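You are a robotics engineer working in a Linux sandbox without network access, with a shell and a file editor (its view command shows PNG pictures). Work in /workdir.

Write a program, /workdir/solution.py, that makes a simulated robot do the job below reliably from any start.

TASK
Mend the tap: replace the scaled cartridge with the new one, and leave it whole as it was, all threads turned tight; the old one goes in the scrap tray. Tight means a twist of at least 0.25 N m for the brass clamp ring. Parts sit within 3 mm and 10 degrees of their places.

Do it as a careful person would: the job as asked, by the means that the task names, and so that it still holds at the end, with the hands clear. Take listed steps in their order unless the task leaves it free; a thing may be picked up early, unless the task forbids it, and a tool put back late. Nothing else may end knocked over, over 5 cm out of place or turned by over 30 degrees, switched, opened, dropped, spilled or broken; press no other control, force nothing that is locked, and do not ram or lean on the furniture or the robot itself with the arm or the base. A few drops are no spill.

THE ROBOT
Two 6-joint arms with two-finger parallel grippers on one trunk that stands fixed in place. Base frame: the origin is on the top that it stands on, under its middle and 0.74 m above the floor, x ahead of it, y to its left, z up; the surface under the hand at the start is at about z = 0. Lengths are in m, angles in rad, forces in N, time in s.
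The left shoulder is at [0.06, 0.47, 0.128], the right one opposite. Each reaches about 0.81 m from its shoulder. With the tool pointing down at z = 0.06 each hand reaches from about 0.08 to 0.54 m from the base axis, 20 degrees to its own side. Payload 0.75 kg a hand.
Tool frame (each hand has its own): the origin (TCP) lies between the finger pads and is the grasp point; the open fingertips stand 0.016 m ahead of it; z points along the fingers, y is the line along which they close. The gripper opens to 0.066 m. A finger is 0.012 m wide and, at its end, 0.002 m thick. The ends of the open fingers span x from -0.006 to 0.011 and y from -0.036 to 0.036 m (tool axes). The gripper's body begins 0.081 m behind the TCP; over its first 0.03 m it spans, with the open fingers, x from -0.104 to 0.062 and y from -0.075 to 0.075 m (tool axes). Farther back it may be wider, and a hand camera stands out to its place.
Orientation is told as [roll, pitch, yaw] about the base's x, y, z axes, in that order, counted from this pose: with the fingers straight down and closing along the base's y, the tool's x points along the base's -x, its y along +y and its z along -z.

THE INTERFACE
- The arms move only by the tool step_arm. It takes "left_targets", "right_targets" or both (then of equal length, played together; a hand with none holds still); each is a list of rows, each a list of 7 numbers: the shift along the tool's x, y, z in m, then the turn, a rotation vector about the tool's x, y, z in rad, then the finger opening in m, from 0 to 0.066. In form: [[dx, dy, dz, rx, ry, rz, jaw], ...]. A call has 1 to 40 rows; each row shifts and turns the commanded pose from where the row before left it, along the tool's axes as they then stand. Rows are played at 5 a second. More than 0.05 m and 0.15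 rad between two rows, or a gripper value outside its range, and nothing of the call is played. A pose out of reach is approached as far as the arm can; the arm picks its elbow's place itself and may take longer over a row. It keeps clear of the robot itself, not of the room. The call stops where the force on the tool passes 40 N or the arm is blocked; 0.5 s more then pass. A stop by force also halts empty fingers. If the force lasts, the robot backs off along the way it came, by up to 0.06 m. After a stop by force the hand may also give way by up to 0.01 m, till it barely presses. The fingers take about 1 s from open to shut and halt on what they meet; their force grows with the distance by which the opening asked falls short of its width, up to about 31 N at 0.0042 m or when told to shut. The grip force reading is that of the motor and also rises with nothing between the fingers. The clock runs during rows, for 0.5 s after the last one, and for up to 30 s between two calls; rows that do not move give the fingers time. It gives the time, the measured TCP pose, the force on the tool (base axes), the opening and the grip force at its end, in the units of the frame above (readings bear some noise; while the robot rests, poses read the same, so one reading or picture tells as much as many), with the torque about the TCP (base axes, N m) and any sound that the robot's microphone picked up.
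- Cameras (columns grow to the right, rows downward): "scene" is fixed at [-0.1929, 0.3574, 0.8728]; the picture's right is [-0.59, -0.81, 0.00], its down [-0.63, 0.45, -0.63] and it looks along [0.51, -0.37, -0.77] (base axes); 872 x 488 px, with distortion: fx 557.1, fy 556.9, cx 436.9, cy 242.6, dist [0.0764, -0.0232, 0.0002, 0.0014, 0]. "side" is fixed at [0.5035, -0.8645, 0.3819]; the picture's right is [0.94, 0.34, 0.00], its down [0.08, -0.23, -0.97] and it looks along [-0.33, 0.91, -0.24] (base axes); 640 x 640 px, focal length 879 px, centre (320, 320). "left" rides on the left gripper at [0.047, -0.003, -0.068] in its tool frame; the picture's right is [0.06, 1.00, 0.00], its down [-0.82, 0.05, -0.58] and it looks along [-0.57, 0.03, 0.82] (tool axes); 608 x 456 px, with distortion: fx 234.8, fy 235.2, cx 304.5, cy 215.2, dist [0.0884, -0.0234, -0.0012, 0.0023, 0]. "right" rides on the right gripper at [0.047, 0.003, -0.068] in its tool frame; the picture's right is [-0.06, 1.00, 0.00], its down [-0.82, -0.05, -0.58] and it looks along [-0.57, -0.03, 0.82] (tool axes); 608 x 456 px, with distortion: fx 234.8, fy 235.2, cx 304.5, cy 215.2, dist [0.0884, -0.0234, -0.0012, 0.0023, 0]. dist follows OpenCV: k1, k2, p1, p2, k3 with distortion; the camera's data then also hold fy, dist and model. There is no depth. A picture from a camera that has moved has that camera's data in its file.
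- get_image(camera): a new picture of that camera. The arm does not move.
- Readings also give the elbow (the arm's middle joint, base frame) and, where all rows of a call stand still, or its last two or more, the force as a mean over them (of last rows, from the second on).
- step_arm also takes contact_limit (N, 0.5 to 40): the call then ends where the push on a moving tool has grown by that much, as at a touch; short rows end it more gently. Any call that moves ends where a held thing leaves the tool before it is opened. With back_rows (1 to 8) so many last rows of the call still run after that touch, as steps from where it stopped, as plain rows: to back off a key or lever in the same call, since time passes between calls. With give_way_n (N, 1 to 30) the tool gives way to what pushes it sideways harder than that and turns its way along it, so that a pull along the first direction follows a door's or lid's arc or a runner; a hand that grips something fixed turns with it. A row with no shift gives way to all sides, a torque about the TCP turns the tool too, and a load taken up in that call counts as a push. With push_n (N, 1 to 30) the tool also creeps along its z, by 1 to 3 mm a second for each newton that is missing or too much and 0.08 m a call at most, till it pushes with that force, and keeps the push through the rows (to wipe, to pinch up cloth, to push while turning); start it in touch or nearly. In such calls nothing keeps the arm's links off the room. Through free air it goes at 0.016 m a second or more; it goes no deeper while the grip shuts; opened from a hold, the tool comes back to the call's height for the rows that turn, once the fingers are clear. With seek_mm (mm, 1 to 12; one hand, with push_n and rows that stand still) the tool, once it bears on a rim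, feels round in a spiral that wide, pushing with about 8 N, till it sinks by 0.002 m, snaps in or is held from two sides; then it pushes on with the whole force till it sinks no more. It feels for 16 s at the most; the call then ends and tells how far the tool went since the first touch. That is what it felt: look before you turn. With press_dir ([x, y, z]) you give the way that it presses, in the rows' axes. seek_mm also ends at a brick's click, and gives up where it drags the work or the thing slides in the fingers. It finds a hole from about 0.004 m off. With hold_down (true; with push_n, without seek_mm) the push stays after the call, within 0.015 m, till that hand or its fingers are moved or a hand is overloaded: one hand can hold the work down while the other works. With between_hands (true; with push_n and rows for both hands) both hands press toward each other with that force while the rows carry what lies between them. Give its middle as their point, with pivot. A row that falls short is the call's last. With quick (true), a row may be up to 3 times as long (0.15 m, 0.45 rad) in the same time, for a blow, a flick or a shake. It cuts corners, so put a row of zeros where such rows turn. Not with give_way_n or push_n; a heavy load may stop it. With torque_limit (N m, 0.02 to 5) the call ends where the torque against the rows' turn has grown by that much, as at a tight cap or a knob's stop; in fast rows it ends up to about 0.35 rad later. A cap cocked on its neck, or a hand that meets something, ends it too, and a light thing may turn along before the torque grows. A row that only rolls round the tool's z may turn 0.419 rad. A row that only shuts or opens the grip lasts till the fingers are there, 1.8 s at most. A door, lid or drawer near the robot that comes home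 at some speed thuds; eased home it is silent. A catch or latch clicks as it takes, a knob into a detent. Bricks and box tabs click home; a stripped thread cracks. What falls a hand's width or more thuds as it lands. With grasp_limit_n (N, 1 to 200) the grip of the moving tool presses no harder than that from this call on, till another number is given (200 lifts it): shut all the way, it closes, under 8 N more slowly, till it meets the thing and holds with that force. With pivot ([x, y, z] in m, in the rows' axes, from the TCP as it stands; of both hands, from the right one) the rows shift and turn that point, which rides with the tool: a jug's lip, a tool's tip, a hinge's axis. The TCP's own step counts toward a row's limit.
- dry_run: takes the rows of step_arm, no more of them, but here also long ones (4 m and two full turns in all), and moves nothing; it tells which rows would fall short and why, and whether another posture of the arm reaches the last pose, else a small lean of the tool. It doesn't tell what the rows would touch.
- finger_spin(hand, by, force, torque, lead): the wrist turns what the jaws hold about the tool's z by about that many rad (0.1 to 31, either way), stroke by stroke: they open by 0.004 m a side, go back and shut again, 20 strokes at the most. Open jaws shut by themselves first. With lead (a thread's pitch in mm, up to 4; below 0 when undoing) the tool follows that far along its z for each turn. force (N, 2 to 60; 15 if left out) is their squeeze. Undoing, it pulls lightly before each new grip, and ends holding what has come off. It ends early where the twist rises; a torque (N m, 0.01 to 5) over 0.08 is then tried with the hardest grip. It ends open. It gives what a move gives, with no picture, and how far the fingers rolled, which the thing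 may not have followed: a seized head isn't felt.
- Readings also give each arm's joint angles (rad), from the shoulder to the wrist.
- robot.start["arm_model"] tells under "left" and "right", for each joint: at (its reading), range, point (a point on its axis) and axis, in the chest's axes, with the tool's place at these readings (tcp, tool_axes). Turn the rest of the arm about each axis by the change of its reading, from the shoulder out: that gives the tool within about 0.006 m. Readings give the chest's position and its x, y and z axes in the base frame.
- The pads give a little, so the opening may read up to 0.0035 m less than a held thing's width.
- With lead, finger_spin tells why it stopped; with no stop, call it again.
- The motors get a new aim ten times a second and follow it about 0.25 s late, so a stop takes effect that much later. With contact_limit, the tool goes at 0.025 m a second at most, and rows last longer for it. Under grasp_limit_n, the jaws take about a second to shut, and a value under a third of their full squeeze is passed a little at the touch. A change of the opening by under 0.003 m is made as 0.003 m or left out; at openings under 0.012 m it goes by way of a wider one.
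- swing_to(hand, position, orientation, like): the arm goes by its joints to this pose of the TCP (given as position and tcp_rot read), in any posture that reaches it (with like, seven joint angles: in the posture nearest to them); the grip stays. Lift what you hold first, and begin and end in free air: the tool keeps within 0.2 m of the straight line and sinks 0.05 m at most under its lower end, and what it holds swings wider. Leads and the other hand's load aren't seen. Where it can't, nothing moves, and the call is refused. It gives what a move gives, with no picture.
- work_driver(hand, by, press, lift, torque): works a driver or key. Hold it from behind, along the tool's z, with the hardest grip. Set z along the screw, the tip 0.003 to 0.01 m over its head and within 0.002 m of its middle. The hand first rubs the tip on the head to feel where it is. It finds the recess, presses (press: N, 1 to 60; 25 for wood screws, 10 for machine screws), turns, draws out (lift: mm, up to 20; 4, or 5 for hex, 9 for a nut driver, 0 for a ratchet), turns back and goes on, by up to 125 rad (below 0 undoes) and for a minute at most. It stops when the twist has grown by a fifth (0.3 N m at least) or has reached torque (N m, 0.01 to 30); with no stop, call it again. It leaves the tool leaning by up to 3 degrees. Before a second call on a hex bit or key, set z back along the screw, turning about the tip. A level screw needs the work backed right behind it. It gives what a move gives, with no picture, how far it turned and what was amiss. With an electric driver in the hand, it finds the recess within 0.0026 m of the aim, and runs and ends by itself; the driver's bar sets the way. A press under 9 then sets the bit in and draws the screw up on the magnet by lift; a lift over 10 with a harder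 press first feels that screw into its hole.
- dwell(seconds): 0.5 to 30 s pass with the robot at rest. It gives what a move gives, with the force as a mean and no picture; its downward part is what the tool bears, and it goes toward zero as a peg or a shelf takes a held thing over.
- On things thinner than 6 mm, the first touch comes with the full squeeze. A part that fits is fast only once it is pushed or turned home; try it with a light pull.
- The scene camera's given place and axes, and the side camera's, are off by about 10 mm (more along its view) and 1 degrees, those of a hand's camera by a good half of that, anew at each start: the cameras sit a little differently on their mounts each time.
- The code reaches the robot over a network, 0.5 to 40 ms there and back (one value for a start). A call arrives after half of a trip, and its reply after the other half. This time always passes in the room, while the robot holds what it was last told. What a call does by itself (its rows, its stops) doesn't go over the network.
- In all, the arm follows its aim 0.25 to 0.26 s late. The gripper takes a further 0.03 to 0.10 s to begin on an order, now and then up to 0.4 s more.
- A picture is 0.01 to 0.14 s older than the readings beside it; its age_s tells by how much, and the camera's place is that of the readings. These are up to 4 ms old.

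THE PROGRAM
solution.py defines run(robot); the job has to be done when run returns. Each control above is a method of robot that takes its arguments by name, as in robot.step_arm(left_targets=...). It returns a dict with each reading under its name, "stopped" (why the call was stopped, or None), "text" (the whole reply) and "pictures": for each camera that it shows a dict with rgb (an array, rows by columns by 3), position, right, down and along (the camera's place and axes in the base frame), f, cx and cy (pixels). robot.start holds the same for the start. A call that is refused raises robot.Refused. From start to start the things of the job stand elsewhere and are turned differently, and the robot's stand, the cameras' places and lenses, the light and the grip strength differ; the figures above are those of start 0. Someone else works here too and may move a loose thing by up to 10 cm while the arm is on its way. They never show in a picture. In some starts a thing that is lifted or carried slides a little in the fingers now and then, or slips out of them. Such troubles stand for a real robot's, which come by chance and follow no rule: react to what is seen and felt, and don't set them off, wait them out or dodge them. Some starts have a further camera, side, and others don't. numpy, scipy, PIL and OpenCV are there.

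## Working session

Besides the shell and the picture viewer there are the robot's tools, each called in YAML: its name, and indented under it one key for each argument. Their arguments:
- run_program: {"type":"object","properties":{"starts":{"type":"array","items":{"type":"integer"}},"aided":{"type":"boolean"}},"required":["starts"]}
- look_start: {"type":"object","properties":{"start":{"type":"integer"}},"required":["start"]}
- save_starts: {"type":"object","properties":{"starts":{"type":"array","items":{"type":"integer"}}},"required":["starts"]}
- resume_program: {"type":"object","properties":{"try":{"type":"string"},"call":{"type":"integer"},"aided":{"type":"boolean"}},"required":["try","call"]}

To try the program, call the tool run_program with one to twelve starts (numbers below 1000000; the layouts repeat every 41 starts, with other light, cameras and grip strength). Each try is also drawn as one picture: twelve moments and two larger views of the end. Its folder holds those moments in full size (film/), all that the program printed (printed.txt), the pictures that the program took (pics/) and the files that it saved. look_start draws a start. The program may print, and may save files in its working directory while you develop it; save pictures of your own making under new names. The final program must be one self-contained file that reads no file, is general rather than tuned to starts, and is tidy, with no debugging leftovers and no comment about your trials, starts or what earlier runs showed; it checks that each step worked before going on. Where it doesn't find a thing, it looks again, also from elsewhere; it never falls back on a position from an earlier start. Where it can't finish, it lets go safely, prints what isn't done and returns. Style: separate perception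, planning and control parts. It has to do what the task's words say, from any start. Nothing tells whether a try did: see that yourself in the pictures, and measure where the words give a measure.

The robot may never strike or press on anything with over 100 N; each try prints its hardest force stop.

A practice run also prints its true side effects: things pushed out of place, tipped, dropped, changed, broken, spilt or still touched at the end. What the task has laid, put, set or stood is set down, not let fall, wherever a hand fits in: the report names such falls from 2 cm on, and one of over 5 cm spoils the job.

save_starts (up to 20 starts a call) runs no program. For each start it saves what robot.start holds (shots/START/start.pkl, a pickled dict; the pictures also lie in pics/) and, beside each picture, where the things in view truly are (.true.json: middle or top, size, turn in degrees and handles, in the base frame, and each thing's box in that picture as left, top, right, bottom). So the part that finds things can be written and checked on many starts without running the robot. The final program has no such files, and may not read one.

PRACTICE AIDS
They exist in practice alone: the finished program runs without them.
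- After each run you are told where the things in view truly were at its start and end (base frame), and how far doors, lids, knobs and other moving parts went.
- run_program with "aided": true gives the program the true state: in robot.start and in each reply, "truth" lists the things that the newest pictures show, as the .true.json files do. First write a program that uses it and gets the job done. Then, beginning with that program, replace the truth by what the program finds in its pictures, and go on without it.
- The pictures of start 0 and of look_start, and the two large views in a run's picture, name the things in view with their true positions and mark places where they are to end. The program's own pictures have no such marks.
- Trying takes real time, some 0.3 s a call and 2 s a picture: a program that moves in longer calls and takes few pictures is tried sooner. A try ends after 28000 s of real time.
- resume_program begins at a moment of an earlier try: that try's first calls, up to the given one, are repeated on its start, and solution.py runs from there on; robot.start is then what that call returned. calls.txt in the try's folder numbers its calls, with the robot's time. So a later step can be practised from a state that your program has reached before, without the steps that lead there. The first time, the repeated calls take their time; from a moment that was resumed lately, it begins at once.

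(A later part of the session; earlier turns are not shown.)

```bash
cd /workdir; cat src/4*
```

```text
# ---------------------------------------------------------------------------------------------
# Planning
# ---------------------------------------------------------------------------------------------

ROW_TIME = 0.2
LEAST_BEND = 0.3                                  # of the elbow
JOINT_MARGIN = 6 * DEG
TRUNK, SHOULDER = 0.03, 0.09                      # their radii
MEETING = np.array([0.22, 0, 0.3])                # where one hand passes a part to the other
LOW_TRAVEL = 0.085                                # above any loose part
TALL = 0.28


def in_reach(kinematics, pose, bend=LEAST_BEND):
    joints = kinematics.inverse(pose)
    low, high = kinematics.limits.T
    return (joints[2] > bend and abs(joints[3]) < 110 * DEG and joints[4] > 20 * DEG
            and np.all((joints > low + JOINT_MARGIN) & (joints < high - JOINT_MARGIN)))


def outward(kinematics, point):
    """The level direction from the shoulder to the point."""
    return unit((point - kinematics.shoulder) * [1, 1, 0])


def hand_pose(kinematics, point, lean=0.0, roll=0.0, sideways=0.0, in_tool=(0, 0, 0)):
    """The tool's pose with a point of its own frame at the given point.

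    The fingers point down, leaning away from the shoulder and sideways, and the wrist is rolled
    anticlockwise from its middle.
    """
    out = outward(kinematics, point)
    axes = (rotation(np.arctan2(out[1], out[0]) * Z) @ rotation(sideways * X) @ rotation(-lean * Y)
            @ rotation(roll * Z) @ HAND_DOWN[:3, :3])
    return frame(point - axes @ in_tool, axes)


def leaned_into_reach(kinematics, pose, point=None, bend=LEAST_BEND):
    """The pose, leaned outward about a point no more than the arm needs to reach it."""
    point = pose[:3, 3] if point is None else point
    axis = np.cross(outward(kinematics, point), Z)
    for lean in np.arange(0, 80, 2) * DEG:
        leaned = turn(axis * lean, point) @ pose
        if kinematics.inverse(leaned)[2] > bend:
            return leaned
    raise Trouble('a place is out of reach')


def path_between(kinematics, start, end, speed):
    """Joint angles, row by row, along a straight line; the wrist rolls within its range."""
    first, last = (kinematics.forward(np.r_[joints[:5], 0]) for joints in (start, end))
    step = twist_of(inverse(first) @ last)
    count = int(max(norm(step[:3]) / (speed * ROW_TIME), (norm(step[3:]) + abs(end[5] - start[5])) / 0.11)) + 1
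    even = np.arange(1, count + 1) / count
    shares = (even + even**2 * (3 - 2 * even)) / 2
    return [np.r_[kinematics.inverse(between(first, last, share))[:5], start[5] + share * (end[5] - start[5])]
            for share in shares]


def rest_pose(kinematics):
    return next(vantage_points(kinematics, 0))


def vantage_points(kinematics, attempt):
    """Poses high over the arm's half of the table; other ones for each attempt."""
    side = np.sign(kinematics.shoulder[1])
    for y, lean, roll in ((0.42, 0, 0), (0.42, 0, 110), (0.42, 0, -110), (0.17, 0, -110), (0.17, 25, 0), (0.17, 0, 110)):
        point = np.array([0.255 - 0.03 * attempt, side * (y + 0.03 * attempt), 0.32])
        yield leaned_into_reach(kinematics, hand_pose(kinematics, point, lean * DEG, side * (roll + 25 * attempt) * DEG))


def views_of_tap(kinematics, tap, attempt):
    """Poses from which the camera sees the lever's dots and the plate, with the wrist well varied."""
    point = transform(tap, 0.11 * Z)
    for lean, sideways, roll in DEG * np.array([
            (0, 0, -120), (15, 0, -60), (10, 18, -20), (0, 0, 20), (10, -18, 60), (0, 0, 110), (20, 10, 145),
            (15, 15, 80), (-10, -10, 0), (10, -15, -40), (10, 15, -90), (15, -10, -145),
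            (20, -15, 120), (0, 10, 45), (20, 5, -110), (0, -10, -75)]):
        pose = hand_pose(kinematics, point, lean, roll * (1 - 0.1 * attempt), sideways, in_tool=MM * np.array([12, 0, 135]))
        yield leaned_into_reach(kinematics, pose, point, bend=0.45)


def views_of(kinematics, relief, point, distance, twist=0.0):
    """Three poses with the point in clear view beyond the fingertips, from different sides."""
    for roll in np.array([-110, 0, 110]) * DEG + twist:
        for extra in np.arange(0, 0.25, 0.015):
            pose = hand_pose(kinematics, point, roll=roll, in_tool=(0.01, 0, distance + extra))
            pose = leaned_into_reach(kinematics, pose, point)
            if relief.gap(kinematics, pose, hand_skin(OPEN), wide=True) > 0.015:
                yield pose
                break


def backed_off(kinematics, tool, distance=45 * MM):
    return leaned_into_reach(kinematics, tool @ frame(-distance * Z))


def peeking(kinematics, relief, tool, height):
    """The tool raised and set aside, so that the camera sees past its load to the place below."""
    for shift in (45 * MM, 30 * MM, 15 * MM, 0):
        pose = leaned_into_reach(kinematics, frame(height * Z - shift * unit(tool[:3, 0] * [1, 1, 0])) @ tool)
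        if relief.gap(kinematics, pose, hand_skin(OPEN), wide=True) > 0.005:
            break
    return pose


class Relief:
    """How high each cell of the table is built up. Unknown things are taken to be tall, and to lean back."""

    def __init__(self, bench, leave_out=None):
        front = np.maximum.accumulate(np.where(bench.clear, GRID[..., 0], -1), axis=0)
        heights = np.where(bench.clear, 0, widened(np.minimum(1.7 * (GRID[..., 0] - front), TALL), 12 * MM))
        heights[norm(GRID) < TRUNK] = 1
        for shoulder in bench.shoulders:
            heights[norm((GRID - shoulder)[..., :2]) < SHOULDER] = TALL
        for thing in bench.things:
            if thing.pose is not None and thing is not leave_out:
                points = transform(thing.pose, thing.skin)
                np.maximum.at(heights, cells_of(points), points[:, 2])
        self.exact = cv2.morphologyEx(heights, cv2.MORPH_CLOSE, None)
        self.wide, self.snags = widened(self.exact, 12 * MM), bench.snags

    def gap(self, kinematics, tool, points, wide=False):
        """How far the forearm and these points of the tool frame stay above everything."""
        joints = kinematics.chain(kinematics.inverse(tool))[1]
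        points = np.vstack([transform(tool, points), np.linspace(joints[2], joints[4], 20) - 0.05 * Z])
        return np.min(points[:, 2] - (self.wide if wide else self.exact)[cells_of(points)])


def route(kinematics, relief, start, goal, points):
    """The corners of a way up, across and down that keeps these points of the tool frame clear."""
    def poses_between(first, last):
        joints = path_between(kinematics, kinematics.inverse(first), kinematics.inverse(last), 0.08)
        return [first, *map(kinematics.forward, joints)]

    def clear(pose):
        return transform(pose, points)[:, 2].min() > LOW_TRAVEL and relief.gap(kinematics, pose, points, wide=True) > 0.012

    for detour, height in product((0, 0.05, 0.1), max(start[2, 3], goal[2, 3]) + np.arange(0, 0.32, 0.01)):
        corners = [leaned_into_reach(kinematics, raised(pose, height - pose[2, 3])) for pose in (start, goal)]
        if detour:
            straight = poses_between(*corners)
            corners.insert(1, leaned_into_reach(kinematics, frame(detour * X) @ straight[len(straight) // 2]))
        if all(clear(pose) for leg in zip(corners, corners[1:]) for pose in poses_between(*leg)):
            return [*corners, goal]
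    raise Trouble('there is no clear way')


class Grip(namedtuple('Grip', 'cost pose width')):
    """The tool's pose in a part's frame, and the part's width between the fingers."""

    @property
    def opening(self):
        return min(OPEN, self.width + 18 * MM)

    @property
    def skin(self):
        return hand_skin(self.opening)


# A goal is a pose for a part with its cost; a plan adds the grip and all the costs of the way.
Goal = namedtuple('Goal', 'cost pose')
Plan = namedtuple('Plan', 'cost grip pose')


def cheapest(options):
    return min(options, key=lambda option: option.cost, default=Plan(np.inf, None, None))


def grips_round(part, site, width, cost):
    """The grips that close along the y axis of a frame in the part."""
    for pitch in np.arange(-180, 180, 10) * DEG:
        pose = site @ turn(pitch * Y) @ HAND_DOWN @ frame(-PINCH)
        x, y, z = transform(inverse(pose), part.skin).T
        bulge = np.abs(y[(np.abs(x - PINCH[0]) < 11 * MM) & (z < 17 * MM)]).max() - width / 2
        if bulge < 4 * MM and z.min() > -55 * MM:
            yield Grip(cost + (bulge > 0.5 * MM) + 8 * max(x.max() - part.radius, 0) + 3 * np.abs(y).max(), pose, width)


@cache
def body_grips(part, hold):
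    return [grip for azimuth in np.arange(0, 360, 15) * DEG
            for grip in grips_round(part, upright(hold * Z, azimuth), 2 * part.radius, 0)]


@cache
def all_grips(part):
    return ([grip for hold in sorted({part.table_hold, part.tap_hold}) for grip in body_grips(part, hold)]
            + [grip for site, width in part.handle for grip in grips_round(part, site, width, 2)])


def slant(tool):
    """The cost of the tool's lean; it counts double where the fingers do not close level."""
    return (lean_of(tool @ HAND_DOWN)**2 + tool[2, 1]**2) / (30 * DEG)**2


def strain(kinematics, relief, tool, points):
    """The cost of holding the tool there; it is infinite out of reach or too close to something."""
    if not (in_reach(kinematics, tool) and in_reach(kinematics, raised(tool, 35 * MM))
            and relief.gap(kinematics, tool, points) > 1.5 * MM):
        return np.inf
    snags = sum(norm(twist_of(inverse(tool) @ snag) * np.repeat([25, 1], 3)) < 0.5 for snag in relief.snags)
    cramped = relief.gap(kinematics, tool, points, wide=True) < 0
    return slant(tool) + 0.06 * kinematics.inverse(tool)[5]**2 + 0.5 * cramped + snags


def plan_delivery(kinematics, relief, grip, goals, most_lean=np.pi, bound=np.inf):
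    """The cheapest goal for a part in this grip; those that cannot beat the bound are passed over."""
    best = cheapest([])
    for cost, pose in goals:
        if lean_of(pose @ grip.pose @ HAND_DOWN) <= most_lean and cost + slant(pose @ grip.pose) < min(best.cost, bound, 20):
            best = cheapest([best, Plan(cost + strain(kinematics, relief, pose @ grip.pose, grip.skin), grip, pose)])
    return best


def plan_pick(kinematics, relief, part, grips, sequel):
    """The cheapest grip on the part where it lies. The sequel gives the cost of what follows, up to a bound."""
    best = cheapest([])
    for grip in sorted(grips, key=lambda grip: grip.cost + slant(part.pose @ grip.pose)):
        if grip.cost + slant(part.pose @ grip.pose) >= min(best.cost, 7):
            break
        cost = grip.cost + strain(kinematics, relief, part.pose @ grip.pose, grip.skin)
        if cost < best.cost:
            best = cheapest([best, Plan(cost + sequel(grip, best.cost - cost), grip, part.pose)])
    return best


def plan_handover(giver, taker, part, held):
    """A pose in mid-air at which the taker gets a grip on the part that can stand it up."""
    hand, across = KDTree(transform(held.pose, held.skin)), unit(taker.shoulder - giver.shoulder)
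    best = cheapest([])
    for grip in body_grips(part, part.table_hold):
        cost = grip.cost + slant(part.rests[0] @ grip.pose)
        if cost > 3 or hand.query(transform(grip.pose, grip.skin))[0].min() < 9 * MM:
            continue
        facing = Rotation.align_vectors([across], [(held.pose - grip.pose)[:3, 2]])[0].as_matrix()
        for spin in np.arange(0, 360, 15) * DEG:
            pose = frame(MEETING, rotation(spin * across) @ facing) @ frame(-part.middle)
            hands = (giver, pose @ held.pose), (taker, pose @ grip.pose)
            total = cost + 0.15 * sum(slant(tool) for _, tool in hands)
            if total < best.cost and all(in_reach(arm, tool @ frame(-back * Z)) for arm, tool in hands for back in (0, 0.1)):
                best = Plan(total, grip, pose)
    return best


def spun_round(point, pose):
    return [upright(point, yaw) @ pose for yaw in np.arange(0, 360, 30) * DEG]


def parking_goals(kinematics, relief, part, rests, wish):
    """Ways to lay the part on the table with room all round it, close to a wished place."""
    room, headroom = depth_in(relief.exact < 2 * MM), depth_in(relief.exact < LOW_TRAVEL)
    span = norm((GRID - kinematics.shoulder)[..., :2])
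    handy = (span > 0.2) & (span < 0.5) & (GRID[..., 0] > 0.08) & (norm(GRID) > 0.16)
    costs = np.where(handy, 50 * np.maximum(0.065 - room, 0) + 30 * np.maximum(0.12 - headroom, 0)
                     + 5 * norm(GRID - wish), np.inf)
    goals = []
    for _ in range(4):
        cell = np.unravel_index(np.argmin(costs), costs.shape)
        goals += [Goal(costs[cell] + 6 * (rank > 0), pose)
                  for rank, rest in enumerate(rests) for pose in spun_round(GRID[cell], rest)
                  if room[cells_of(transform(pose, part.skin))].min() > 0.02]
        costs[norm(GRID - GRID[cell]) < 0.05] = np.inf
    return goals


def hops():
    """Level offsets at which to try a fit, the nearest first."""
    yield np.zeros(3)
    for radius, count in ((1.4 * MM, 6), (2.8 * MM, 10)):
        for angle in np.arange(count) * 2 * np.pi / count:
            yield radius * rotation(angle * Z) @ X
```

```bash
cd /workdir; sed -n 1,330p src/5*
```

```text
# ---------------------------------------------------------------------------------------------
# Control
# ---------------------------------------------------------------------------------------------

Shot = namedtuple('Shot', 'data reading opening')


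class Arm:
    """One arm with its gripper and camera, steered by its true joint angles.

    A joint's true angle is its reading plus an offset. The command has to lead the reading by a
    bias, which bears the weight, and by a trail in the way the joint moves, which overcomes its
    friction. Both are learnt on the go.
    """
    STIFFNESS = np.array([43, 265, 227, 10, 37, 10.4])          # N m per rad
    TRAILS = DEG * np.array([0.13, 1.0, 0.45, 0.12, 0.3, 0.3])

    def __init__(self, robot, side):
        start = robot.start
        self.robot, self.side = robot, side
        self.kinematics = Kinematics(start['arm_model'][side], frame_of_axes(start['chest position'], start['chest axes']))
        self.offsets, self.biases, self.trails = np.zeros(6), np.zeros(6), self.TRAILS
        self.jaw, self.table_colour, self.heard = OPEN, None, ''
        self.grip, self.load = None, None         # the grip under way, and the part once it is held
        self._read(start)
        camera = start['pictures'][side]
        self.mount = inverse(self.read_pose) @ frame_of_axes(
            camera['position'], [camera[key] for key in ('right', 'down', 'along')])
        self._command_anew()

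    @property
    def joints(self):
        return self.reading + self.offsets

    @property
    def pose(self):
        return self.kinematics.forward(self.joints)

    @property
    def rolled(self):
        """How far the wrist is rolled from its middle, anticlockwise as seen from behind."""
        return -np.sign(self.kinematics.axes[5] @ self.kinematics.tool[:3, 2]) * self.joints[5]

    @property
    def points(self):
        """Points all over the hand and its load, in the tool frame."""
        return np.vstack([hand_skin(OPEN), *([transform(inverse(self.grip.pose), self.load.skin)] if self.load else [])])

    def shoot(self):
        return Shot(self.robot.get_image(camera=self.side)['pictures'][self.side], self.reading, self.opening)

    def picture(self, shot):
        tool = self.kinematics.forward(shot.reading + self.offsets)
        picture = Picture(shot.data, tool @ self.mount, self.table_colour)
        picture.blank_fingers(tool, shot.opening)
        return picture

    def look(self):
        return self.picture(self.shoot())

    def _read(self, reply):
        axes = Rotation.from_euler('xyz', reply[self.side + '_tcp_rot']).as_matrix()
        self.read_pose = frame(reply[self.side + '_position'], axes @ HAND_DOWN[:3, :3])
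        self.reading = self.kinematics.inverse(self.read_pose)
        self.opening, self.twist = reply[self.side + '_width'], reply[self.side + '_moment'][2]
        self.heard += reply.get('heard') or ''
        if self.load:
            self.load.pose = self.pose @ inverse(self.grip.pose)
        return reply

    def _command_anew(self):
        """Makes the commanded pose known again; rows only tell how it changes."""
        self.command, self.biases = self.read_pose, self.biases * [0, 1, 0, 0, 0, 0]
        angles = Rotation.from_matrix((self.command @ HAND_DOWN)[:3, :3]).as_euler('xyz')
        with suppress(self.robot.Refused):
            self._read(self.robot.swing_to(hand=self.side, position=self.command[:3, 3].tolist(),
                                           orientation=angles.tolist()))

    def _rows(self, start, poses):
        rows = []
        for pose in poses:
            step = twist_of(inverse(start) @ pose)
            only_rolls = norm(step[[0, 1, 3, 4]]) < 1e-9
            count = int(max(norm(step[:3]) / 0.049, norm(step[3:]) / (0.41 if only_rolls else 0.149))) + 1
            stages = [between(start, pose, k / count) for k in range(count + 1)]
            rows += [[*twist_of(inverse(a) @ b).round(9).tolist(), float(self.jaw)] for a, b in zip(stages, stages[1:])]
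            start = pose
        return rows

    def _play(self, poses, **options):
        """Commands these poses, a row each, and tells whether all were played."""
        rows, self.command = self._rows(self.command, poses), poses[-1]
        for first in range(0, len(rows), 40):
            reply = self._read(self.robot.step_arm(**{self.side + '_targets': rows[first:first + 40]}, **options))
            slipped = self.load and ('left the tool' in (reply['stopped'] or '') or not self._pinching())
            if slipped or reply['stopped'] or 'out of reach' in reply['text']:
                self._command_anew()
                if slipped:
                    part, self.load = self.load, None
                    part.fall()
                    raise Trouble(f'the {part.name} slipped out of the fingers')
                return False
        return True

    def _pinching(self):
        return -5 * MM < self.opening - self.grip.width < 6 * MM

    def _follow(self, path, force=np.zeros(3), slack=0.25 * MM):
        """Follows a path of true joint angles, pressing with a force on what it meets.

        A joint with no more to do than the slack is left to its friction. Gives the way each
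        joint was last driven, or None if the arm was stopped.
        """
        least = slack / np.maximum(norm(self.kinematics.levers(path[-1])), 0.08)
        idle = np.all(np.abs(np.array(path) - self.joints) < least, axis=0)
        here, senses, commands = self.joints, np.zeros(6), []
        for joints in path:
            joints = np.where(idle, self.joints, joints)
            moves = np.abs(joints - here) > 0.2 * least
            senses, here = np.where(moves, np.sign(joints - here), senses), np.where(moves, joints, here)
            load = self.kinematics.levers(joints) @ force / self.STIFFNESS
            commands.append(self.kinematics.forward(joints - self.offsets + self.biases + senses * self.trails + load))
        return senses if self._play(commands + commands[-1:]) else None

    def move(self, pose, speed=0.15, **options):
        """Goes straight to the pose through free air, and learns from where it ends."""
        start = self.joints
        senses = self._follow(path_between(self.kinematics, start, self.kinematics.inverse(pose), speed), **options)
        if senses is None:
            raise Trouble(f'the {self.side} arm was stopped on its way')
        surprise = self.kinematics.inverse(self.command) - self.reading - self.biases - senses * self.trails
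        surprise = np.clip(surprise * np.abs(senses), -DEG, DEG)
        self.biases = self.biases + 0.45 * surprise
        growth = 0.1 * senses * surprise * (np.abs(self.joints - start) > DEG)
        self.trails = np.clip(self.trails + growth, 0.6 * self.TRAILS, 1.5 * self.TRAILS)

    def settle(self, pose, within=0.8 * MM, tries=5):
        """Goes to the pose through free air and corrects till it is there; its height matters less."""
        for _ in range(tries):
            miss = twist_of(inverse(pose) @ self.pose)[3:] * 0.05, (self.pose - pose)[:3, 3] * [1, 1, 0.4]
            if max(map(norm, miss)) < within:
                return
            self.move(pose, 0.08, slack=0.6 * within)

    def press(self, pose, force=np.zeros(3), speed=0.03):
        """Goes toward the pose and ends up pressing with the force, if something is in the way."""
        self._follow(path_between(self.kinematics, self.joints, self.kinematics.inverse(pose), speed), force)

    def relax(self):
        """Stops pressing and leaves all joints to their friction."""
        self._follow([self.joints])

    def drive(self, goal, most):
        """Goes straight up or down to the goal, pressing ever harder where it sticks, up to a force.

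        It ends at a snap. Tells whether it got there.
        """
        sense, force, self.heard = np.sign((goal - self.pose)[2, 3]), 0, ''
        left = abs((goal - self.pose)[2, 3])
        while left > 0.7 * MM and force <= most and 'snap' not in self.heard:
            self.press(raised(goal, -sense * max(left - 4 * MM, -MM)), sense * force * Z)
            before, left = left, sense * (goal - self.pose)[2, 3]
            force += 4 * (before - left < MM)
        return left <= 0.7 * MM or 'snap' in self.heard

    def open_for(self, grip):
        """Has the fingers open for a grip during the next move."""
        self.grip, self.jaw = grip, grip.opening

    def pinch(self, part):
        """Shuts the fingers on the part."""
        self._set_fingers(0)
        if not self._pinching():
            part.doubt = NEARBY
            raise Trouble(f'the fingers missed the {part.name}')

    def hold(self, part):
        """Takes the part up as the load; the fingers bring it to their middle."""
        self.pinch(part)
        pose = inverse(part.pose) @ self.pose
        aside = transform(inverse(pose) @ self.grip.pose, PINCH[2] * Z)[1]
        self.load, self.grip = part, self.grip._replace(pose=pose @ frame(aside * Y))

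    def let_go(self):
        self.load = None
        self._set_fingers(self.grip.opening)

    def _set_fingers(self, opening):
        self.relax()
        self.jaw = opening
        self._play([self.command] * 2)

    def withdraw(self, distance=45 * MM):
        """Lets go and backs off along the fingers."""
        if self.jaw == 0:
            self.let_go()
        self.grip = None
        self.move(backed_off(self.kinematics, self.pose, distance), 0.08)

    def roll(self, angle, rise=0.0, step=0.4, **options):
        """Rolls the wrist alone, anticlockwise as seen from behind, while it draws back by the rise."""
        count = int(abs(angle) / step) + 1
        return self._play([self.command @ upright(-rise * share * Z, -angle * share)
                           for share in np.arange(1, count + 1) / count], **options)


class Team:
    """The two arms. One keeps out of the way while the other works."""

    def __init__(self, robot, bench):
        self.bench, self.arms = bench, [Arm(robot, 'left'), Arm(robot, 'right')]
        bench.shoulders = [arm.kinematics.shoulder for arm in self.arms]

    def nearest(self, point):
        return min(self.arms, key=lambda arm: norm(point - arm.kinematics.shoulder))

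    def other(self, arm):
        return self.arms[arm is self.arms[0]]

    def go(self, arm, pose):
        """Takes the other arm out of the way and this one to the pose."""
        self.rest(self.other(arm))
        self.travel(arm, pose)

    def rest(self, arm):
        pose = rest_pose(arm.kinematics)
        if norm((pose - arm.pose)[:3, 3]) > 0.04:
            self.travel(arm, pose)

    def travel(self, arm, pose):
        """Takes the arm to the pose, over whatever stands on the table."""
        for corner in route(arm.kinematics, Relief(self.bench, arm.load), arm.pose, pose, arm.points):
            step = twist_of(inverse(arm.pose) @ corner)
            if norm(step[:3]) + 0.1 * norm(step[3:]) > 3 * MM:
                arm.move(corner, 0.15 if norm(step[:3]) > 0.1 else 0.08)


class Scout:
    """Takes the cameras round and keeps the beliefs about the bench up to date."""
    WORK_AREA = (GRID[..., 0] > -0.05) & (GRID[..., 0] < 0.52) & (np.abs(GRID[..., 1]) < 0.58)
    FOUND = 0.25                                  # the least score of a true fit

    def __init__(self, team):
        self.team, self.bench, self.surveys, self.searches = team, team.bench, 0, 0

    def survey(self):
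        """Looks over the table, calibrates the arms on the tap and finds the other things."""
        bench, arms = self.bench, self.team.arms
        shots = self._look_over_table()
        for arm in arms:
            arm.table_colour = find_table_colour([shot.data for shot in shots[arm]])
            mount, score = find_mount([shot.data for shot in shots[arm]], arm.mount, arm.table_colour)
            if score < 0.6:
                raise Trouble(f'the {arm.side} camera does not make out its fingers')
            arm.mount = mount
        fit = best_of(sight_tap(arm.picture(shot)) for arm in arms for shot in shots[arm])
        if fit.score < 0.45:
            raise Trouble('the tap is not to be seen')
        taps = [self._calibrate(arm, levelled(fit.pose, DOTS_ON_TAP), shots[arm]) for arm in arms]
        angles, taps, miss = align([arm.kinematics for arm in arms], taps)
        if miss > 8:
            raise Trouble('the arms see the tap in different places')
        for arm, angle in zip(arms, angles):
            arm.offsets[0] += angle
        bench.put_whole_tap(between(*taps, 0.5))
        pictures = [arm.picture(shot).without(WHOLE_TAP[1:], bench.tap.pose) for arm in arms for shot in shots[arm]]
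        for thing in (bench.tray, bench.board, bench.new):
            fit = rummage(pictures, thing, self.WORK_AREA & (GRID[..., 0] > 0.03))
            if fit.score > self.FOUND:
                thing.pose, thing.doubt = fit.pose, CLOSE
        bench.clear = clear_table(pictures, [thing for thing in bench.things if thing.pose is not None])

    def _look_over_table(self):
        shots = {arm: [] for arm in self.team.arms}
        for arm in self.team.arms:
            arm.jaw = OPEN
            for pose in vantage_points(arm.kinematics, self.surveys % 3):
                self.team.go(arm, pose)
                shots[arm].append(arm.shoot())
        self.surveys += 1
        return shots

    def _calibrate(self, arm, tap, shots):
        """Sets the arm's offsets and gives the tap's pose as it sees it. Adds its shots to the others."""
        views, sightings = list(views_of_tap(arm.kinematics, tap, (self.surveys - 1) % 3)), []
        self.team.go(arm, views[0])
        for index, pose in enumerate(views):
            if index:
                arm.move(pose)
            shots.append(arm.shoot())
            picture = arm.picture(shots[-1])
            fit = sight_tap(picture)
            if fit.score > 0.5:
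                sightings.append(sighting(arm.reading, picture, fit))
            if index >= 6 and len(sightings) >= 5:
                offsets, mount, seen, agreeing = calibrate(arm.kinematics, arm.mount, sightings, tap)
                if agreeing >= (6 if index < 12 else 5):
                    arm.offsets, arm.mount = offsets, mount
                    return seen
        raise Trouble(f'the {arm.side} arm could not be calibrated')

    def check(self, arm, thing):
        """Looks whether a thing is where it is believed to be, and corrects the belief."""
        bench, picture = self.bench, self.look_past_load(arm)
        thing = bench.tap if thing in bench.riders else thing
        fit = refit_tap([picture], bench) if thing is bench.tap else refit_thing([picture], thing)
        if fit.score < self.FOUND:
            thing.doubt = CLOSE
            raise Trouble(f'the {thing.name} is not where it was')
        bench.move(thing, fit.pose)

    def look_past_load(self, arm):
        """A picture without the load, whose place in the fingers is checked on the way."""
        picture, part = arm.look(), arm.load
        if not part:
            return picture
        part.pose = refit_held(picture, part, arm.pose).pose
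        arm.grip = arm.grip._replace(pose=inverse(part.pose) @ arm.pose)
        return picture.without(part.shape, part.pose)

    def find(self, thing):
        """Makes sure of a thing's pose, searching ever wider for it."""
        last = thing.pose
        for doubt in (CLOSE, NEARBY, NEARBY, FAR, ANYWHERE):
            if 0 < thing.doubt <= doubt and (doubt == CLOSE or self._search(thing, doubt)):
                self._study(thing)
                if thing.doubt and last is not None:
                    self.bench.move(thing, last)
```

```bash
cd /workdir; sed -n 331,700p src/5*; cat src/6*
```

```text
        if thing.doubt:
            raise Trouble(f'the {thing.name} is not to be found')

    def _look_round(self, point, distance):
        arm, pictures = self.team.nearest(point), []
        self.searches += 1
        for pose in views_of(arm.kinematics, Relief(self.bench), point, distance, (0, 0.7, -0.7)[self.searches % 3]):
            arm.jaw = OPEN
            self.team.go(arm, pose)
            pictures.append(arm.look())
        return pictures

    def _search(self, thing, doubt):
        if doubt == ANYWHERE:
            pictures = [arm.picture(shot) for arm, shots in self._look_over_table().items() for shot in shots]
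            region = self.WORK_AREA
        else:
            place = thing.centre * [1, 1, 0]
            pictures, region = self._look_round(place, 0.2 + 0.4 * doubt), norm(GRID - place) < doubt + 0.04
        fit = locate(pictures, self.bench, thing, region & self.bench.clear if doubt == NEARBY else region, 4)
        if fit.score > self.FOUND:
            self.bench.move(thing, fit.pose)
        return fit.score > self.FOUND

    def _study(self, thing):
        bench = self.bench
        if thing in bench.parts:
            pictures = self._look_round(thing.centre, 0.075)
            fit = locate(pictures, bench, thing, norm((GRID - thing.centre)[..., :2]) < 0.025, 1)
            fit = study(pictures, thing, fit.pose) if fit.score > self.FOUND else fit
        else:
            pictures = self._look_round(thing.centre, 0.14)
            fit = refit_tap(pictures, bench) if thing is bench.tap else refit_thing(pictures, thing)
        if fit.score > self.FOUND:
            bench.move(thing, fit.pose)
            thing.doubt = 0
            bench.clear |= norm((GRID - thing.centre)[..., :2]) < 0.05
            if thing in bench.parts and bench.is_on_tap(thing):
                bench.put_on_tap(thing)


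class Porter:
    """Picks parts up, carries them and sets them down."""

    def __init__(self, scout):
        self.scout, self.team, self.bench = scout, scout.team, scout.bench

    def fetch(self, part, grips, goals, most_lean=60 * DEG):
        """Takes the part in a grip that suits a goal, standing it up first if need be. Gives the arm."""
        for _ in range(3):
            arm = self._take(part, grips, lambda arm, relief: self._delivering(arm, relief, goals(), most_lean))
            if arm:
                return arm
            self.park(part)
        raise Trouble(f'no grip on the {part.name} suits its goal')

    def park(self, part):
        """Stands the part on the table, by way of the other hand if it has to be turned over."""
        def standing_up(arm, relief):
            return self._delivering(arm, relief, self._parking(arm, relief, part, part.rests[:1]), 50 * DEG)

        def handing_over(arm, _):
            giver, taker = arm.kinematics, self.team.other(arm).kinematics
            return lambda grip, _: 0 if plan_handover(giver, taker, part, grip).grip else np.inf

        arm = self._take(part, all_grips(part), standing_up)
        if not arm:
            giver = self._take(part, all_grips(part), handing_over)
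            if not giver:
                part.doubt = NEARBY
                raise Trouble(f'the {part.name} cannot be gripped where it is')
            arm = self._hand_over(giver)
        self.put_aside(arm)

    @staticmethod
    def _delivering(arm, relief, goals, most_lean):
        return lambda grip, bound: plan_delivery(arm.kinematics, relief, grip, goals, most_lean, bound).cost

    def _parking(self, arm, relief, part, rests):
        tap = self.bench.tap.pose[:3, 3]
        user = self.team.nearest(self.bench.tray.centre if part is self.bench.old and not self.bench.tray.doubt else tap)
        return parking_goals(arm.kinematics, relief, part, rests, tap - 0.18 * outward(user.kinematics, tap))

    def _take(self, part, grips, sequel):
        """Grips the part by the cheaper of the arms' plans and pulls it off the tap. Gives the arm, if any."""
        self.scout.find(self.bench.tap)
        self.scout.find(part)
        relief = Relief(self.bench, part)
        plans = {arm: plan_pick(arm.kinematics, relief, part, grips, sequel(arm, relief)) for arm in self.team.arms}
        arm = min(plans, key=lambda arm: plans[arm].cost)
        grip = plans[arm].grip
        if grip is None:
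            return None
        arm.open_for(grip)
        self.bench.snags.append(part.pose @ grip.pose)
        self.team.go(arm, backed_off(arm.kinematics, part.pose @ grip.pose))
        for _ in range(2):
            self.scout.check(arm, part)
            arm.settle(part.pose @ grip.pose)
        arm.hold(part)
        self.bench.snags.pop()
        if part in self.bench.riders:
            self.pull_off(arm)
        return arm

    def pull_off(self, arm):
        """Pulls the load clear of the tap. If it sticks, it is left as it was."""
        part, tool, pose = arm.load, arm.pose, arm.load.pose
        self.bench.riders.remove(part)
        if not arm.drive(raised(tool, max(part.entry - self.bench.height_of(part), 0) + 5 * MM), part.pull):
            arm.press(tool)
            arm.withdraw()
            part.pose = pose
            self.bench.riders.append(part)
            raise Trouble(f'the {part.name} does not come off')

    def _hand_over(self, giver):
        """Passes the load to the other hand in mid-air. Gives that arm."""
        part, taker = giver.load, self.team.other(giver)
        _, grip, pose = plan_handover(giver.kinematics, taker.kinematics, part, giver.grip)
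        if grip is None:
            raise Trouble(f'the {part.name} cannot be turned over')
        self.team.go(giver, pose @ giver.grip.pose)
        self.scout.look_past_load(giver)
        taker.open_for(grip)
        self.team.travel(taker, part.pose @ grip.pose @ frame(-0.1 * Z))
        for back in (45 * MM, 0, 0):
            fit = refit_offered([taker.look()], part)
            if fit.score < self.scout.FOUND:
                raise Trouble(f'the {taker.side} camera does not make out the {part.name}')
            part.pose = fit.pose
            taker.settle(part.pose @ grip.pose @ frame(-back * Z), 1.2 * MM)
        taker.hold(part)
        giver.withdraw(0.1)
        return taker

    def deliver(self, arm, goals):
        """Carries the load to where the camera sees the cheapest goal, and gives that goal's pose."""
        relief = Relief(self.bench, arm.load)
        goal = plan_delivery(arm.kinematics, relief, arm.grip, goals).pose
        if goal is None:
            raise Trouble(f'there is no place to put the {arm.load.name}')
        self.team.go(arm, peeking(arm.kinematics, relief, goal @ arm.grip.pose, LOW_TRAVEL + 5 * MM))
        return goal

    def put_aside(self, arm):
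        part = arm.load
        goal = self.deliver(arm, self._parking(arm, Relief(self.bench, part), part, part.rests))
        self.scout.look_past_load(arm)
        self.set_down(arm, goal)

    def set_down(self, arm, goal):
        part, tool = arm.load, goal @ arm.grip.pose
        arm.move(leaned_into_reach(arm.kinematics, raised(tool, LOW_TRAVEL)))
        arm.settle(raised(tool, 8 * MM), 1.5 * MM)
        arm.press(raised(tool, -2 * MM))
        arm.let_go()
        part.pose = frame((part.pose - goal)[:3, 3] * [1, 1, 0]) @ goal
        arm.withdraw()
        self.scout.check(arm, part)


class Fitter:
    """The work on the tap. Each public method can be begun again after trouble."""
    HARDEST = 32                                  # N, for pushing a part home
    SWEEP = 162 * DEG                             # the wrist's roll to either side in a stroke
    RISE = 1.5 * MM * SWEEP / np.pi               # of the clamp ring in a stroke
    THREAD = 5 * MM                               # its rise till it is free

    def __init__(self, porter):
        self.porter, self.scout, self.team, self.bench = porter, porter.scout, porter.team, porter.bench

    def take_off(self, part):
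        self.scout.find(part)
        if part is self.bench.ring and part in self.bench.riders:
            self.porter.put_aside(self._unscrew())
        elif part.centre[2] > LOW_TRAVEL:
            self.porter.park(part)

    def scrap(self, part):
        """Sets the part down in the tray."""
        tray = self.bench.tray

        def goals():
            return [Goal(3 * rank, pose) for rank, rest in enumerate(part.rests)
                    for pose in spun_round(tray.pose[:3, 3] * [1, 1, 0] + TRAY_FLOOR * Z, rest)]

        self.scout.find(tray)
        arm = self.porter.fetch(part, all_grips(part), goals)
        goal, planned = self.porter.deliver(arm, goals()), tray.centre
        self.scout.check(arm, tray)
        self.porter.set_down(arm, frame((tray.centre - planned) * [1, 1, 0]) @ goal)

    def fit(self, part):
        """Slides the part onto the tap and presses it home; all but the cartridge snap in."""
        (arm, aim), snaps = self._slide_on(part), part is not self.bench.new
        for twist in np.array([0, 4, -4, 8, -8, 12, -12]) * DEG:
            arm.drive(raised(turn(twist * Z, part.centre) @ aim, -3 * MM), self.HARDEST if snaps else part.drag)
            if 'snap' in arm.heard:
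                break
            arm.relax()
            if not snaps and self.bench.height_of(part) < 2 * MM:
                break
        else:
            raise Trouble(f'the {part.name} does not go home')
        self._leave_on_tap(arm)

    def fit_ring(self):
        ring = self.bench.ring
        self.scout.find(ring)
        if ring not in self.bench.riders or self.bench.height_of(ring) > ring.well_on:
            arm, aim = self._slide_on(ring)
            arm.drive(aim, 0)
            self._leave_on_tap(arm)
        self._tighten(self._screw_down())

    def clear_hands(self):
        """Leaves the hands empty and clear, without letting anything fall."""
        for arm in sorted(self.team.arms, key=lambda arm: arm.load is not None):
            if arm.load and self.bench.is_on_tap(arm.load):
                self._leave_on_tap(arm)
            elif arm.load:
                self.porter.put_aside(arm)
            elif arm.grip:
                arm.withdraw()

    def _slide_on(self, part):
        """Brings the part well onto the tap. Gives the arm and the tool's pose with the part home."""
        bench = self.bench
        arm = self.porter.fetch(part, body_grips(part, part.tap_hold), lambda: [Goal(0, bench.seat(part))], 22 * DEG)
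        clear = max(solid.vertices[:, 2].max() for solid in bench.tap_shape()) - part.seat[2, 3] + 15 * MM
        self.team.go(arm, peeking(arm.kinematics, Relief(bench, part), bench.seat(part) @ arm.grip.pose, clear))
        self.scout.check(arm, bench.tap)
        home = bench.seat(part) @ arm.grip.pose
        arm.move(leaned_into_reach(arm.kinematics, raised(home, clear)), 0.08)
        for hop in hops():
            aim = frame(hop) @ home
            arm.settle(raised(aim, part.entry + 4 * MM))
            if arm.drive(raised(aim, part.well_on), part.drag):
                return arm, aim
        arm.move(raised(home, part.entry + 4 * MM), 0.05)
        raise Trouble(f'the {part.name} does not go on')

    def _leave_on_tap(self, arm):
        part = arm.load
        arm.relax()
        arm.let_go()
        self.bench.put_on_tap(part)
        arm.withdraw()
        self.scout.check(arm, part)

    def _ring_pose(self, arm, roll):
        ring = self.bench.ring
        return hand_pose(arm.kinematics, transform(ring.pose, ring.tap_hold * Z), roll=roll, in_tool=PINCH[2] * Z)

    def _reach_ring(self, roll):
        ring, tap = self.bench.ring, self.bench.tap
        self.scout.find(tap)
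        arm = self.team.nearest(tap.centre)
        arm.open_for(Grip(0, inverse(ring.pose) @ self._ring_pose(arm, roll), 2 * ring.radius))
        self.team.go(arm, backed_off(arm.kinematics, self._ring_pose(arm, roll)))
        for _ in range(2):
            self.scout.check(arm, tap)
            arm.settle(self._ring_pose(arm, roll))
        return arm

    def _regrip_ring(self, arm, roll):
        """Opens the fingers, rolls the wrist back and pinches the ring again."""
        if arm.jaw == 0:
            arm.let_go()
            arm.roll(roll - arm.rolled)
            arm.settle(self._ring_pose(arm, roll), 1.2 * MM)
        arm.pinch(self.bench.ring)

    def _unscrew(self):
        """Undoes the clamp ring and lifts it off. Gives the arm."""
        bench, ring = self.bench, self.bench.ring
        arm = self._reach_ring(-self.SWEEP)
        for _ in range(max(2, int((self.THREAD - bench.height_of(ring)) / self.RISE) + 1)):
            self._regrip_ring(arm, -self.SWEEP)
            arm.roll(2 * self.SWEEP, self.RISE)
            ring.pose = raised(ring.pose, min(self.RISE, self.THREAD - bench.height_of(ring)))
        arm.hold(ring)
        self.porter.pull_off(arm)
        return arm

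    def _screw_down(self):
        """Turns the clamp ring till it is snug. Gives the arm."""
        bench, ring = self.bench, self.bench.ring
        arm = self._reach_ring(self.SWEEP)
        for _ in range(8):
            self._regrip_ring(arm, self.SWEEP)
            arm.press(raised(arm.pose, -MM), -3 * Z)
            snug = not arm.roll(-2 * self.SWEEP, -self.RISE, step=0.1, torque_limit=0.25)
            share = (self.SWEEP - arm.rolled) / (2 * self.SWEEP)
            ring.pose = raised(ring.pose, -min(share * self.RISE, bench.height_of(ring)))
            if snug and bench.height_of(ring) > self.THREAD / 2:
                arm.withdraw()
                self.porter.put_aside(self._unscrew())
                raise Trouble('the clamp ring binds in the thread')
            if snug:
                ring.pose = raised(ring.pose, -bench.height_of(ring))
                return arm
        raise Trouble('the clamp ring does not take the thread')

    def _tighten(self, arm):
        """Turns on till the twist is well above what is asked for, friction in the wrist included."""
        self._regrip_ring(arm, 0)
        peak = 0
        for _ in range(30):
            arm.roll(-1.5 * DEG)
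            peak = max(peak, arm.twist)
            if peak > 0.55:
                break
        arm.withdraw()
        if peak < 0.42:
            raise Trouble('the clamp ring does not get tight')


# ---------------------------------------------------------------------------------------------
# The job
# ---------------------------------------------------------------------------------------------

ATTEMPTS = 7


def persist(step, fitter, refusal):
    """Carries out a step, beginning it again after trouble. Tells whether it came off."""
    for _ in range(ATTEMPTS):
        try:
            fitter.clear_hands()
            step()
            return True
        except (Trouble, refusal) as trouble:
            print(f'Trouble: {trouble}.')
    return False


def run(robot):
    bench = Bench()
    team = Team(robot, bench)
    scout = Scout(team)
    fitter = Fitter(Porter(scout))
    steps = [('survey the table', scout.survey),
             ('take off the lever', lambda: fitter.take_off(bench.lever)),
             ('take off the dome', lambda: fitter.take_off(bench.dome)),
             ('take off the clamp ring', lambda: fitter.take_off(bench.ring)),
             ('put the scaled cartridge in the scrap tray', lambda: fitter.scrap(bench.old)),
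             ('fit the new cartridge', lambda: fitter.fit(bench.new)),
             ('screw the clamp ring tight', fitter.fit_ring),
             ('fit the dome', lambda: fitter.fit(bench.dome)),
             ('fit the lever', lambda: fitter.fit(bench.lever))]
    while steps and persist(steps[0][1], fitter, robot.Refused):
        del steps[0]
    persist(lambda: [team.rest(arm) for arm in team.arms], fitter, robot.Refused)
    print('Not done: ' + '; '.join(name for name, _ in steps) + '.' if steps else 'The tap is mended.')
```

```bash
cd /workdir; cat dev/trace.py dev/dbg.py dev/cases.py dev/off.py dev/sub.py
```

```text
# ---- development tracing ----
import pickle, time, os, builtins
class Spy:
    def __init__(s, robot, replay=None, n=0):
        s.robot = robot; s.Refused = robot.Refused; s.log = []; s.truth = {}; s.replay = []; s.start = robot.start
        if replay:
            old = pickle.load(open(replay + '/log.pkl', 'rb')); s.start = old[0][2]; s.replay = old[1:n + 1]
        s.last = {}; s.keep('start', {}, s.start)
    def keep(s, name, args, r):
        if isinstance(r, dict):
            if name == 'step_arm' or name == 'swing_to': r = {k: v for k, v in r.items() if k != 'pictures'}
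            s.last.update(r)
            for t in r.get('truth') or []: s.truth[t['name']] = dict(t, at=len(s.log))
        s.log.append((name, args, r))
    def __getattr__(s, name):
        def call(**args):
            if s.replay:
                n, a, r = s.replay.pop(0); assert n == name, (n, name, len(s.log))
            else:
                try: r = getattr(s.robot, name)(**args)
                except s.Refused as e: r = str(e)
            s.keep(name, args, r)
            if isinstance(r, str): say('REFUSED', name, r); raise s.Refused(r)
            if r.get('stopped') or 'out of reach' in r.get('text', ''): say('STOP', name, (r.get('stopped') or '')[:90], [l[:150] for l in r['text'].split('\n') if 'reach' in l])
            if r.get('heard'): say('HEARD', r['heard'])
            return r
        return call
    def save(s): pickle.dump(s.log, open('log.pkl', 'wb')); pickle.dump(CASES, open('cases.pkl', 'wb'))
CASES = []; SPY = [None]; DEPTH = [0]; G = {}; RESUME = ()
def say(*a):
    with open('dev.txt', 'a') as f: builtins.print('#%d' % (len(SPY[0].log) - 1), ' ' * DEPTH[0], *a, file=f)
def print(*a): builtins.print('#%d' % (len(SPY[0].log) - 1), *a); say('PRINT', *a)
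NAMES = {'tap': 'spare basin tap', 'scrap tray': 'scrap tray', 'board': 'cartridge board', 'lever': 'chrome lever', 'dome': 'chrome dome', 'clamp ring': 'brass clamp ring', 'scaled cartridge': 'scaled cartridge', 'new cartridge': 'new cartridge'}
def tr(thing, pose=None):
    t = SPY[0].truth.get(NAMES[thing.name]); pose = thing.pose if pose is None else pose
    if not t or pose is None: return ''
    c = transform(pose, (thing.skin.min(0) + thing.skin.max(0)) / 2) if thing.name != 'tap' else transform(pose, np.array([0, -0.02, 0.055]))
    return '| true@%d %s d=%s yaw %s tilt %s' % (t['at'], t['centre'], ((c - t['centre']) * 1000).round().astype(int), t.get('yaw'), t.get('tilt'))
def show(a):
    return a.name if isinstance(a, Thing) else a.side if isinstance(a, Arm) else '%.4g' % a if isinstance(a, (int, float)) else '.'
def wrap(cls, name, after=None, enter=True):
    f = getattr(cls, name)
    def g(s, *a, **k):
        if enter: say(name, *map(show, a), 't=%d' % SPY[0].last['time'])
        DEPTH[0] += 1
        try: r = f(s, *a, **k)
        finally: DEPTH[0] -= 1
        if after: after(s, r, *a, **k)
        return r
    setattr(cls, name, g)
for n in 'take_off scrap fit fit_ring _slide_on _leave_on_tap _unscrew _screw_down _tighten'.split(): wrap(Fitter, n)
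for n in 'park put_aside set_down _hand_over'.split(): wrap(Porter, n)
for n in '_search _study'.split(): wrap(Scout, n)
_plan_pick = plan_pick
def plan_pick(k, relief, part, *a):
    t0 = time.process_time(); p = _plan_pick(k, relief, part, *a); L = lambda T: np.degrees(lean_of(T @ p.grip.pose @ HAND_DOWN))
    say(' plan', part.name, 'LR'[int(k.shoulder[1] < 0)], 'none' if p.grip is None else '%.2f w %.0f lean %d roll %d; standing lean %d' % (p.cost, p.grip.width * 1000, L(part.pose), np.degrees(k.inverse(part.pose @ p.grip.pose)[5]), L(np.eye(4))), '%.1fs' % (time.process_time() - t0))
    return p
def rel(a):
    b = G['bench']; return 'in tap ' + fmt(inverse(b.seat(a.load)) @ a.load.pose) if a.load else 'z %.1f' % (a.pose[2, 3] * 1000)
wrap(Arm, 'press', lambda a, r, pose, force=np.zeros(3), **k: say(' press F=%g' % force[2], rel(a), 'w', a.opening, 'Fz', SPY[0].last[a.side + '_ft_force'][2]), False)
wrap(Arm, 'roll', lambda a, r, angle, *x, **k: say(' roll %.1f' % np.degrees(angle), 'at %.1f' % np.degrees(a.rolled), 'M', a.twist, rel(a), 'w', a.opening), False)
wrap(Arm, 'pinch', lambda a, r, part: say(' pinch', part.name, a.opening, 'force', SPY[0].last[a.side + '_finger_force']), False)
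wrap(Scout, '_calibrate', lambda s, r, arm, *a: say('calibrated', arm.side, np.degrees(arm.offsets).round(1), len(a[1]) - 6, 'views', tr(s.bench.tap, r)), False)
_fall = Part.fall
def fall(s): say('FALL', s.name, 'from', s.centre.round(3), 'in tap', fmt(inverse(G['bench'].seat(s)) @ s.pose)); _fall(s)
Part.fall = fall
_shoot, _picture = Arm.shoot, Arm.picture
def shoot(s):
    shot = _shoot(s); shot.data['call'] = len(SPY[0].log) - 1
    return shot
def picture(s, shot):
    p = _picture(s, shot); p.origin = dict(call=shot.data['call'], side=s.side, pose=p.pose, colour=s.table_colour, tool=s.kinematics.forward(shot.reading + s.offsets), opening=shot.opening)
    return p
Arm.shoot, Arm.picture = shoot, picture
def record(name, P, thing, args, fit):
    b = G['bench']
    CASES.append(dict(kind=name, call=len(SPY[0].log) - 1, pictures=[dict(p.origin, free=np.packbits(p.free)) for p in P], thing=thing.name, args=[np.packbits(a) if isinstance(a, np.ndarray) and a.dtype == bool else a for a in args if not isinstance(a, (Thing, Bench))],
        poses={t.name: t.pose for t in b.things}, riders=[t.name for t in b.riders], clear=np.packbits(b.clear), truth=dict(SPY[0].truth), pose=fit.pose, score=fit.score))
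def snap(name, pictures, shape, pose):
    if SPY[0].replay: return
    ims = [overlay(p, [(shape, pose, (0, 0, 255))], True, 360) for p in pictures[:4]]
    if ims: cv2.imwrite('%03d_%s.jpg' % (len(SPY[0].log) - 1, name.replace(' ', '_')), np.hstack(ims))
def wrapf(name, thing_of):
    f = globals()[name]
    def g(pictures, *a, **k):
        thing = thing_of(*a); t0 = time.process_time(); fit = f(pictures, *a, **k)
        d = '' if thing.pose is None else 'moved %s yaw %.1f tilt %.1f' % (((transform(fit.pose, thing.middle) - thing.centre) * 1000).round(1), np.degrees(yaw_of(inverse(thing.pose) @ fit.pose)), np.degrees(lean_of(inverse(thing.pose) @ fit.pose)))
        say(' ' + name, thing.name, '%.2f' % fit.score, d, 'lean %.1f yaw %.1f' % (np.degrees(lean_of(fit.pose)), np.degrees(yaw_of(fit.pose))), tr(thing, fit.pose), '%.1fs' % (time.process_time() - t0))
        P = [pictures] if isinstance(pictures, Picture) else pictures
        record(name, P, thing, a, fit)
        if name != 'rummage' or thing.pose is None: snap(name + '_' + thing.name, nearest_showing(P, transform(fit.pose, thing.middle)) if len(P) > 3 else P, G['bench'].tap_shape() if name == 'refit_tap' else thing.shape, fit.pose)
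        return fit
    globals()[name] = g
wrapf('refit_tap', lambda b: b.tap)
for n in 'refit_thing refit_held refit_offered study rummage'.split(): wrapf(n, lambda thing, *a: thing)
for n in 'locate refit_on_axis'.split(): wrapf(n, lambda b, thing, *a: thing)
wrap(Bench, '__init__', lambda b, r: G.update(bench=b), False)
wrap(Team, '__init__', lambda b, r, *a: G.update(team=b), False)
_run = run
def run(robot):
    spy = SPY[0] = Spy(robot, *RESUME)
    try: _run(spy)
    except Exception:
        import traceback; say(traceback.format_exc()); builtins.print(traceback.format_exc()[-600:])
    finally: spy.save()
np.set_printoptions(precision=4, suppress=True, linewidth=200)
def overlay(picture, items, zoom=None, size=480, tracer=None):
    """items: (shape, pose, colour); returns BGR image"""
    im = np.clip(picture.colours * 190, 0, 255).astype(np.uint8)[..., ::-1].copy()
    im[picture.free == 0] = im[picture.free == 0] * 0.8 + np.array([25, 0, 0])
    allp = []
    for shape, pose, col in items:
        tr = finger_outline if isinstance(shape, float) else outline_of
        o = tr(shape, transform(inverse(pose), picture.eye)); allp.append((picture.project(transform(pose, o.points)), col))
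    x0 = y0 = 0; k = 1
    if zoom:
        P = allp[-1][0]; P = P[(P[:, 0] > 0) & (P[:, 0] < 608) & (P[:, 1] > 0) & (P[:, 1] < 456)] if zoom is True else np.array(zoom)
        if len(P) == 0: P = np.array([[0, 0], [607, 455]])
        c = (P.min(0) + P.max(0)) / 2; r = max(np.ptp(P, axis=0).max() / 2 + 14, 30); k = size / (2 * r); x0, y0 = c - r
        im = cv2.warpAffine(im, np.array([[k, 0, -k * x0], [0, k, -k * y0]]), (size, size), flags=cv2.INTER_CUBIC)
    for P, col in allp:
        for u in (P - [x0, y0]) * k:
            if np.abs(u).max() < 5000: cv2.circle(im, tuple(np.int32(np.round(u * 8))), 9, col, -1, cv2.LINE_AA, 3)
    return im
def fmt(T):
    return '[%s mm, lean %s, yaw %.1f]' % ((T[:3, 3] * 1000).round(1), np.degrees(np.arcsin(T[:2, 2])).round(1), np.degrees(yaw_of(T)))
def tws(T):
    v = twist_of(T); return '%s mm %s deg' % ((v[:3] * 1000).round(1), np.degrees(v[3:]).round(2))
def unpack(bits,shape): return np.unpackbits(bits)[:shape[0]*shape[1]].reshape(shape)
_B=[]
def bench_of(c):
    if not _B: _B.append(Bench())
    B=_B[0]; by={t.name:t for t in B.things}
    for n,p in c['poses'].items(): by[n].pose=p; by[n].doubt=0
    B.riders=[by[n] for n in c['riders']]; B.clear=unpack(c['clear'],GRID.shape[:2])>0; B.by=by
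    return B
def pictures_of(c,L):
    out=[]
    for o in c['pictures']:
        p=Picture(L[o['call']][2]['pictures'][o['side']],o['pose'],o['colour']); p.free=unpack(o['free'],p.free.shape); out.append(p)
    return out
"""offline helpers: exec after choosing nothing; gives the program's names plus shots_of(run)"""
import glob, pickle, sys, time
exec(''.join(open(f).read() for f in sorted(glob.glob('/workdir/src/[1-5]_*.py')) + ['/workdir/dev/dbg.py']))
class Dummy:
    class Refused(Exception): pass
    def __init__(s, start): s.start = start
    def swing_to(s, **k): raise s.Refused()
def opened(run):
    L = pickle.load(open(f'/workdir/runs/{run}/log.pkl', 'rb')); robot = Dummy(L[0][2]); arms = {s: Arm(robot, s) for s in ('left', 'right')}; shots = {}
    last = L[0][2]
    for i, (n, a, r) in enumerate(L):
        if isinstance(r, str): continue
        if n == 'get_image':
            arm = arms[a['camera']]; arm._read(last); shots[i] = (arm, Shot(r['pictures'][arm.side], arm.reading, arm.opening), r.get('truth'))
        elif 'left_position' in r: last = r
    return L, arms, shots
def sub(path, pairs):
    s=open(path).read()
    for a,b in pairs:
        if isinstance(a,tuple):
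            i=s.index(a[0]); j=s.index(a[1],i) if a[1] else len(s); s=s[:i]+b+s[j:]
        else:
            assert s.count(a)==1,(s.count(a),a); s=s.replace(a,b)
    open(path,'w').write(s)
```

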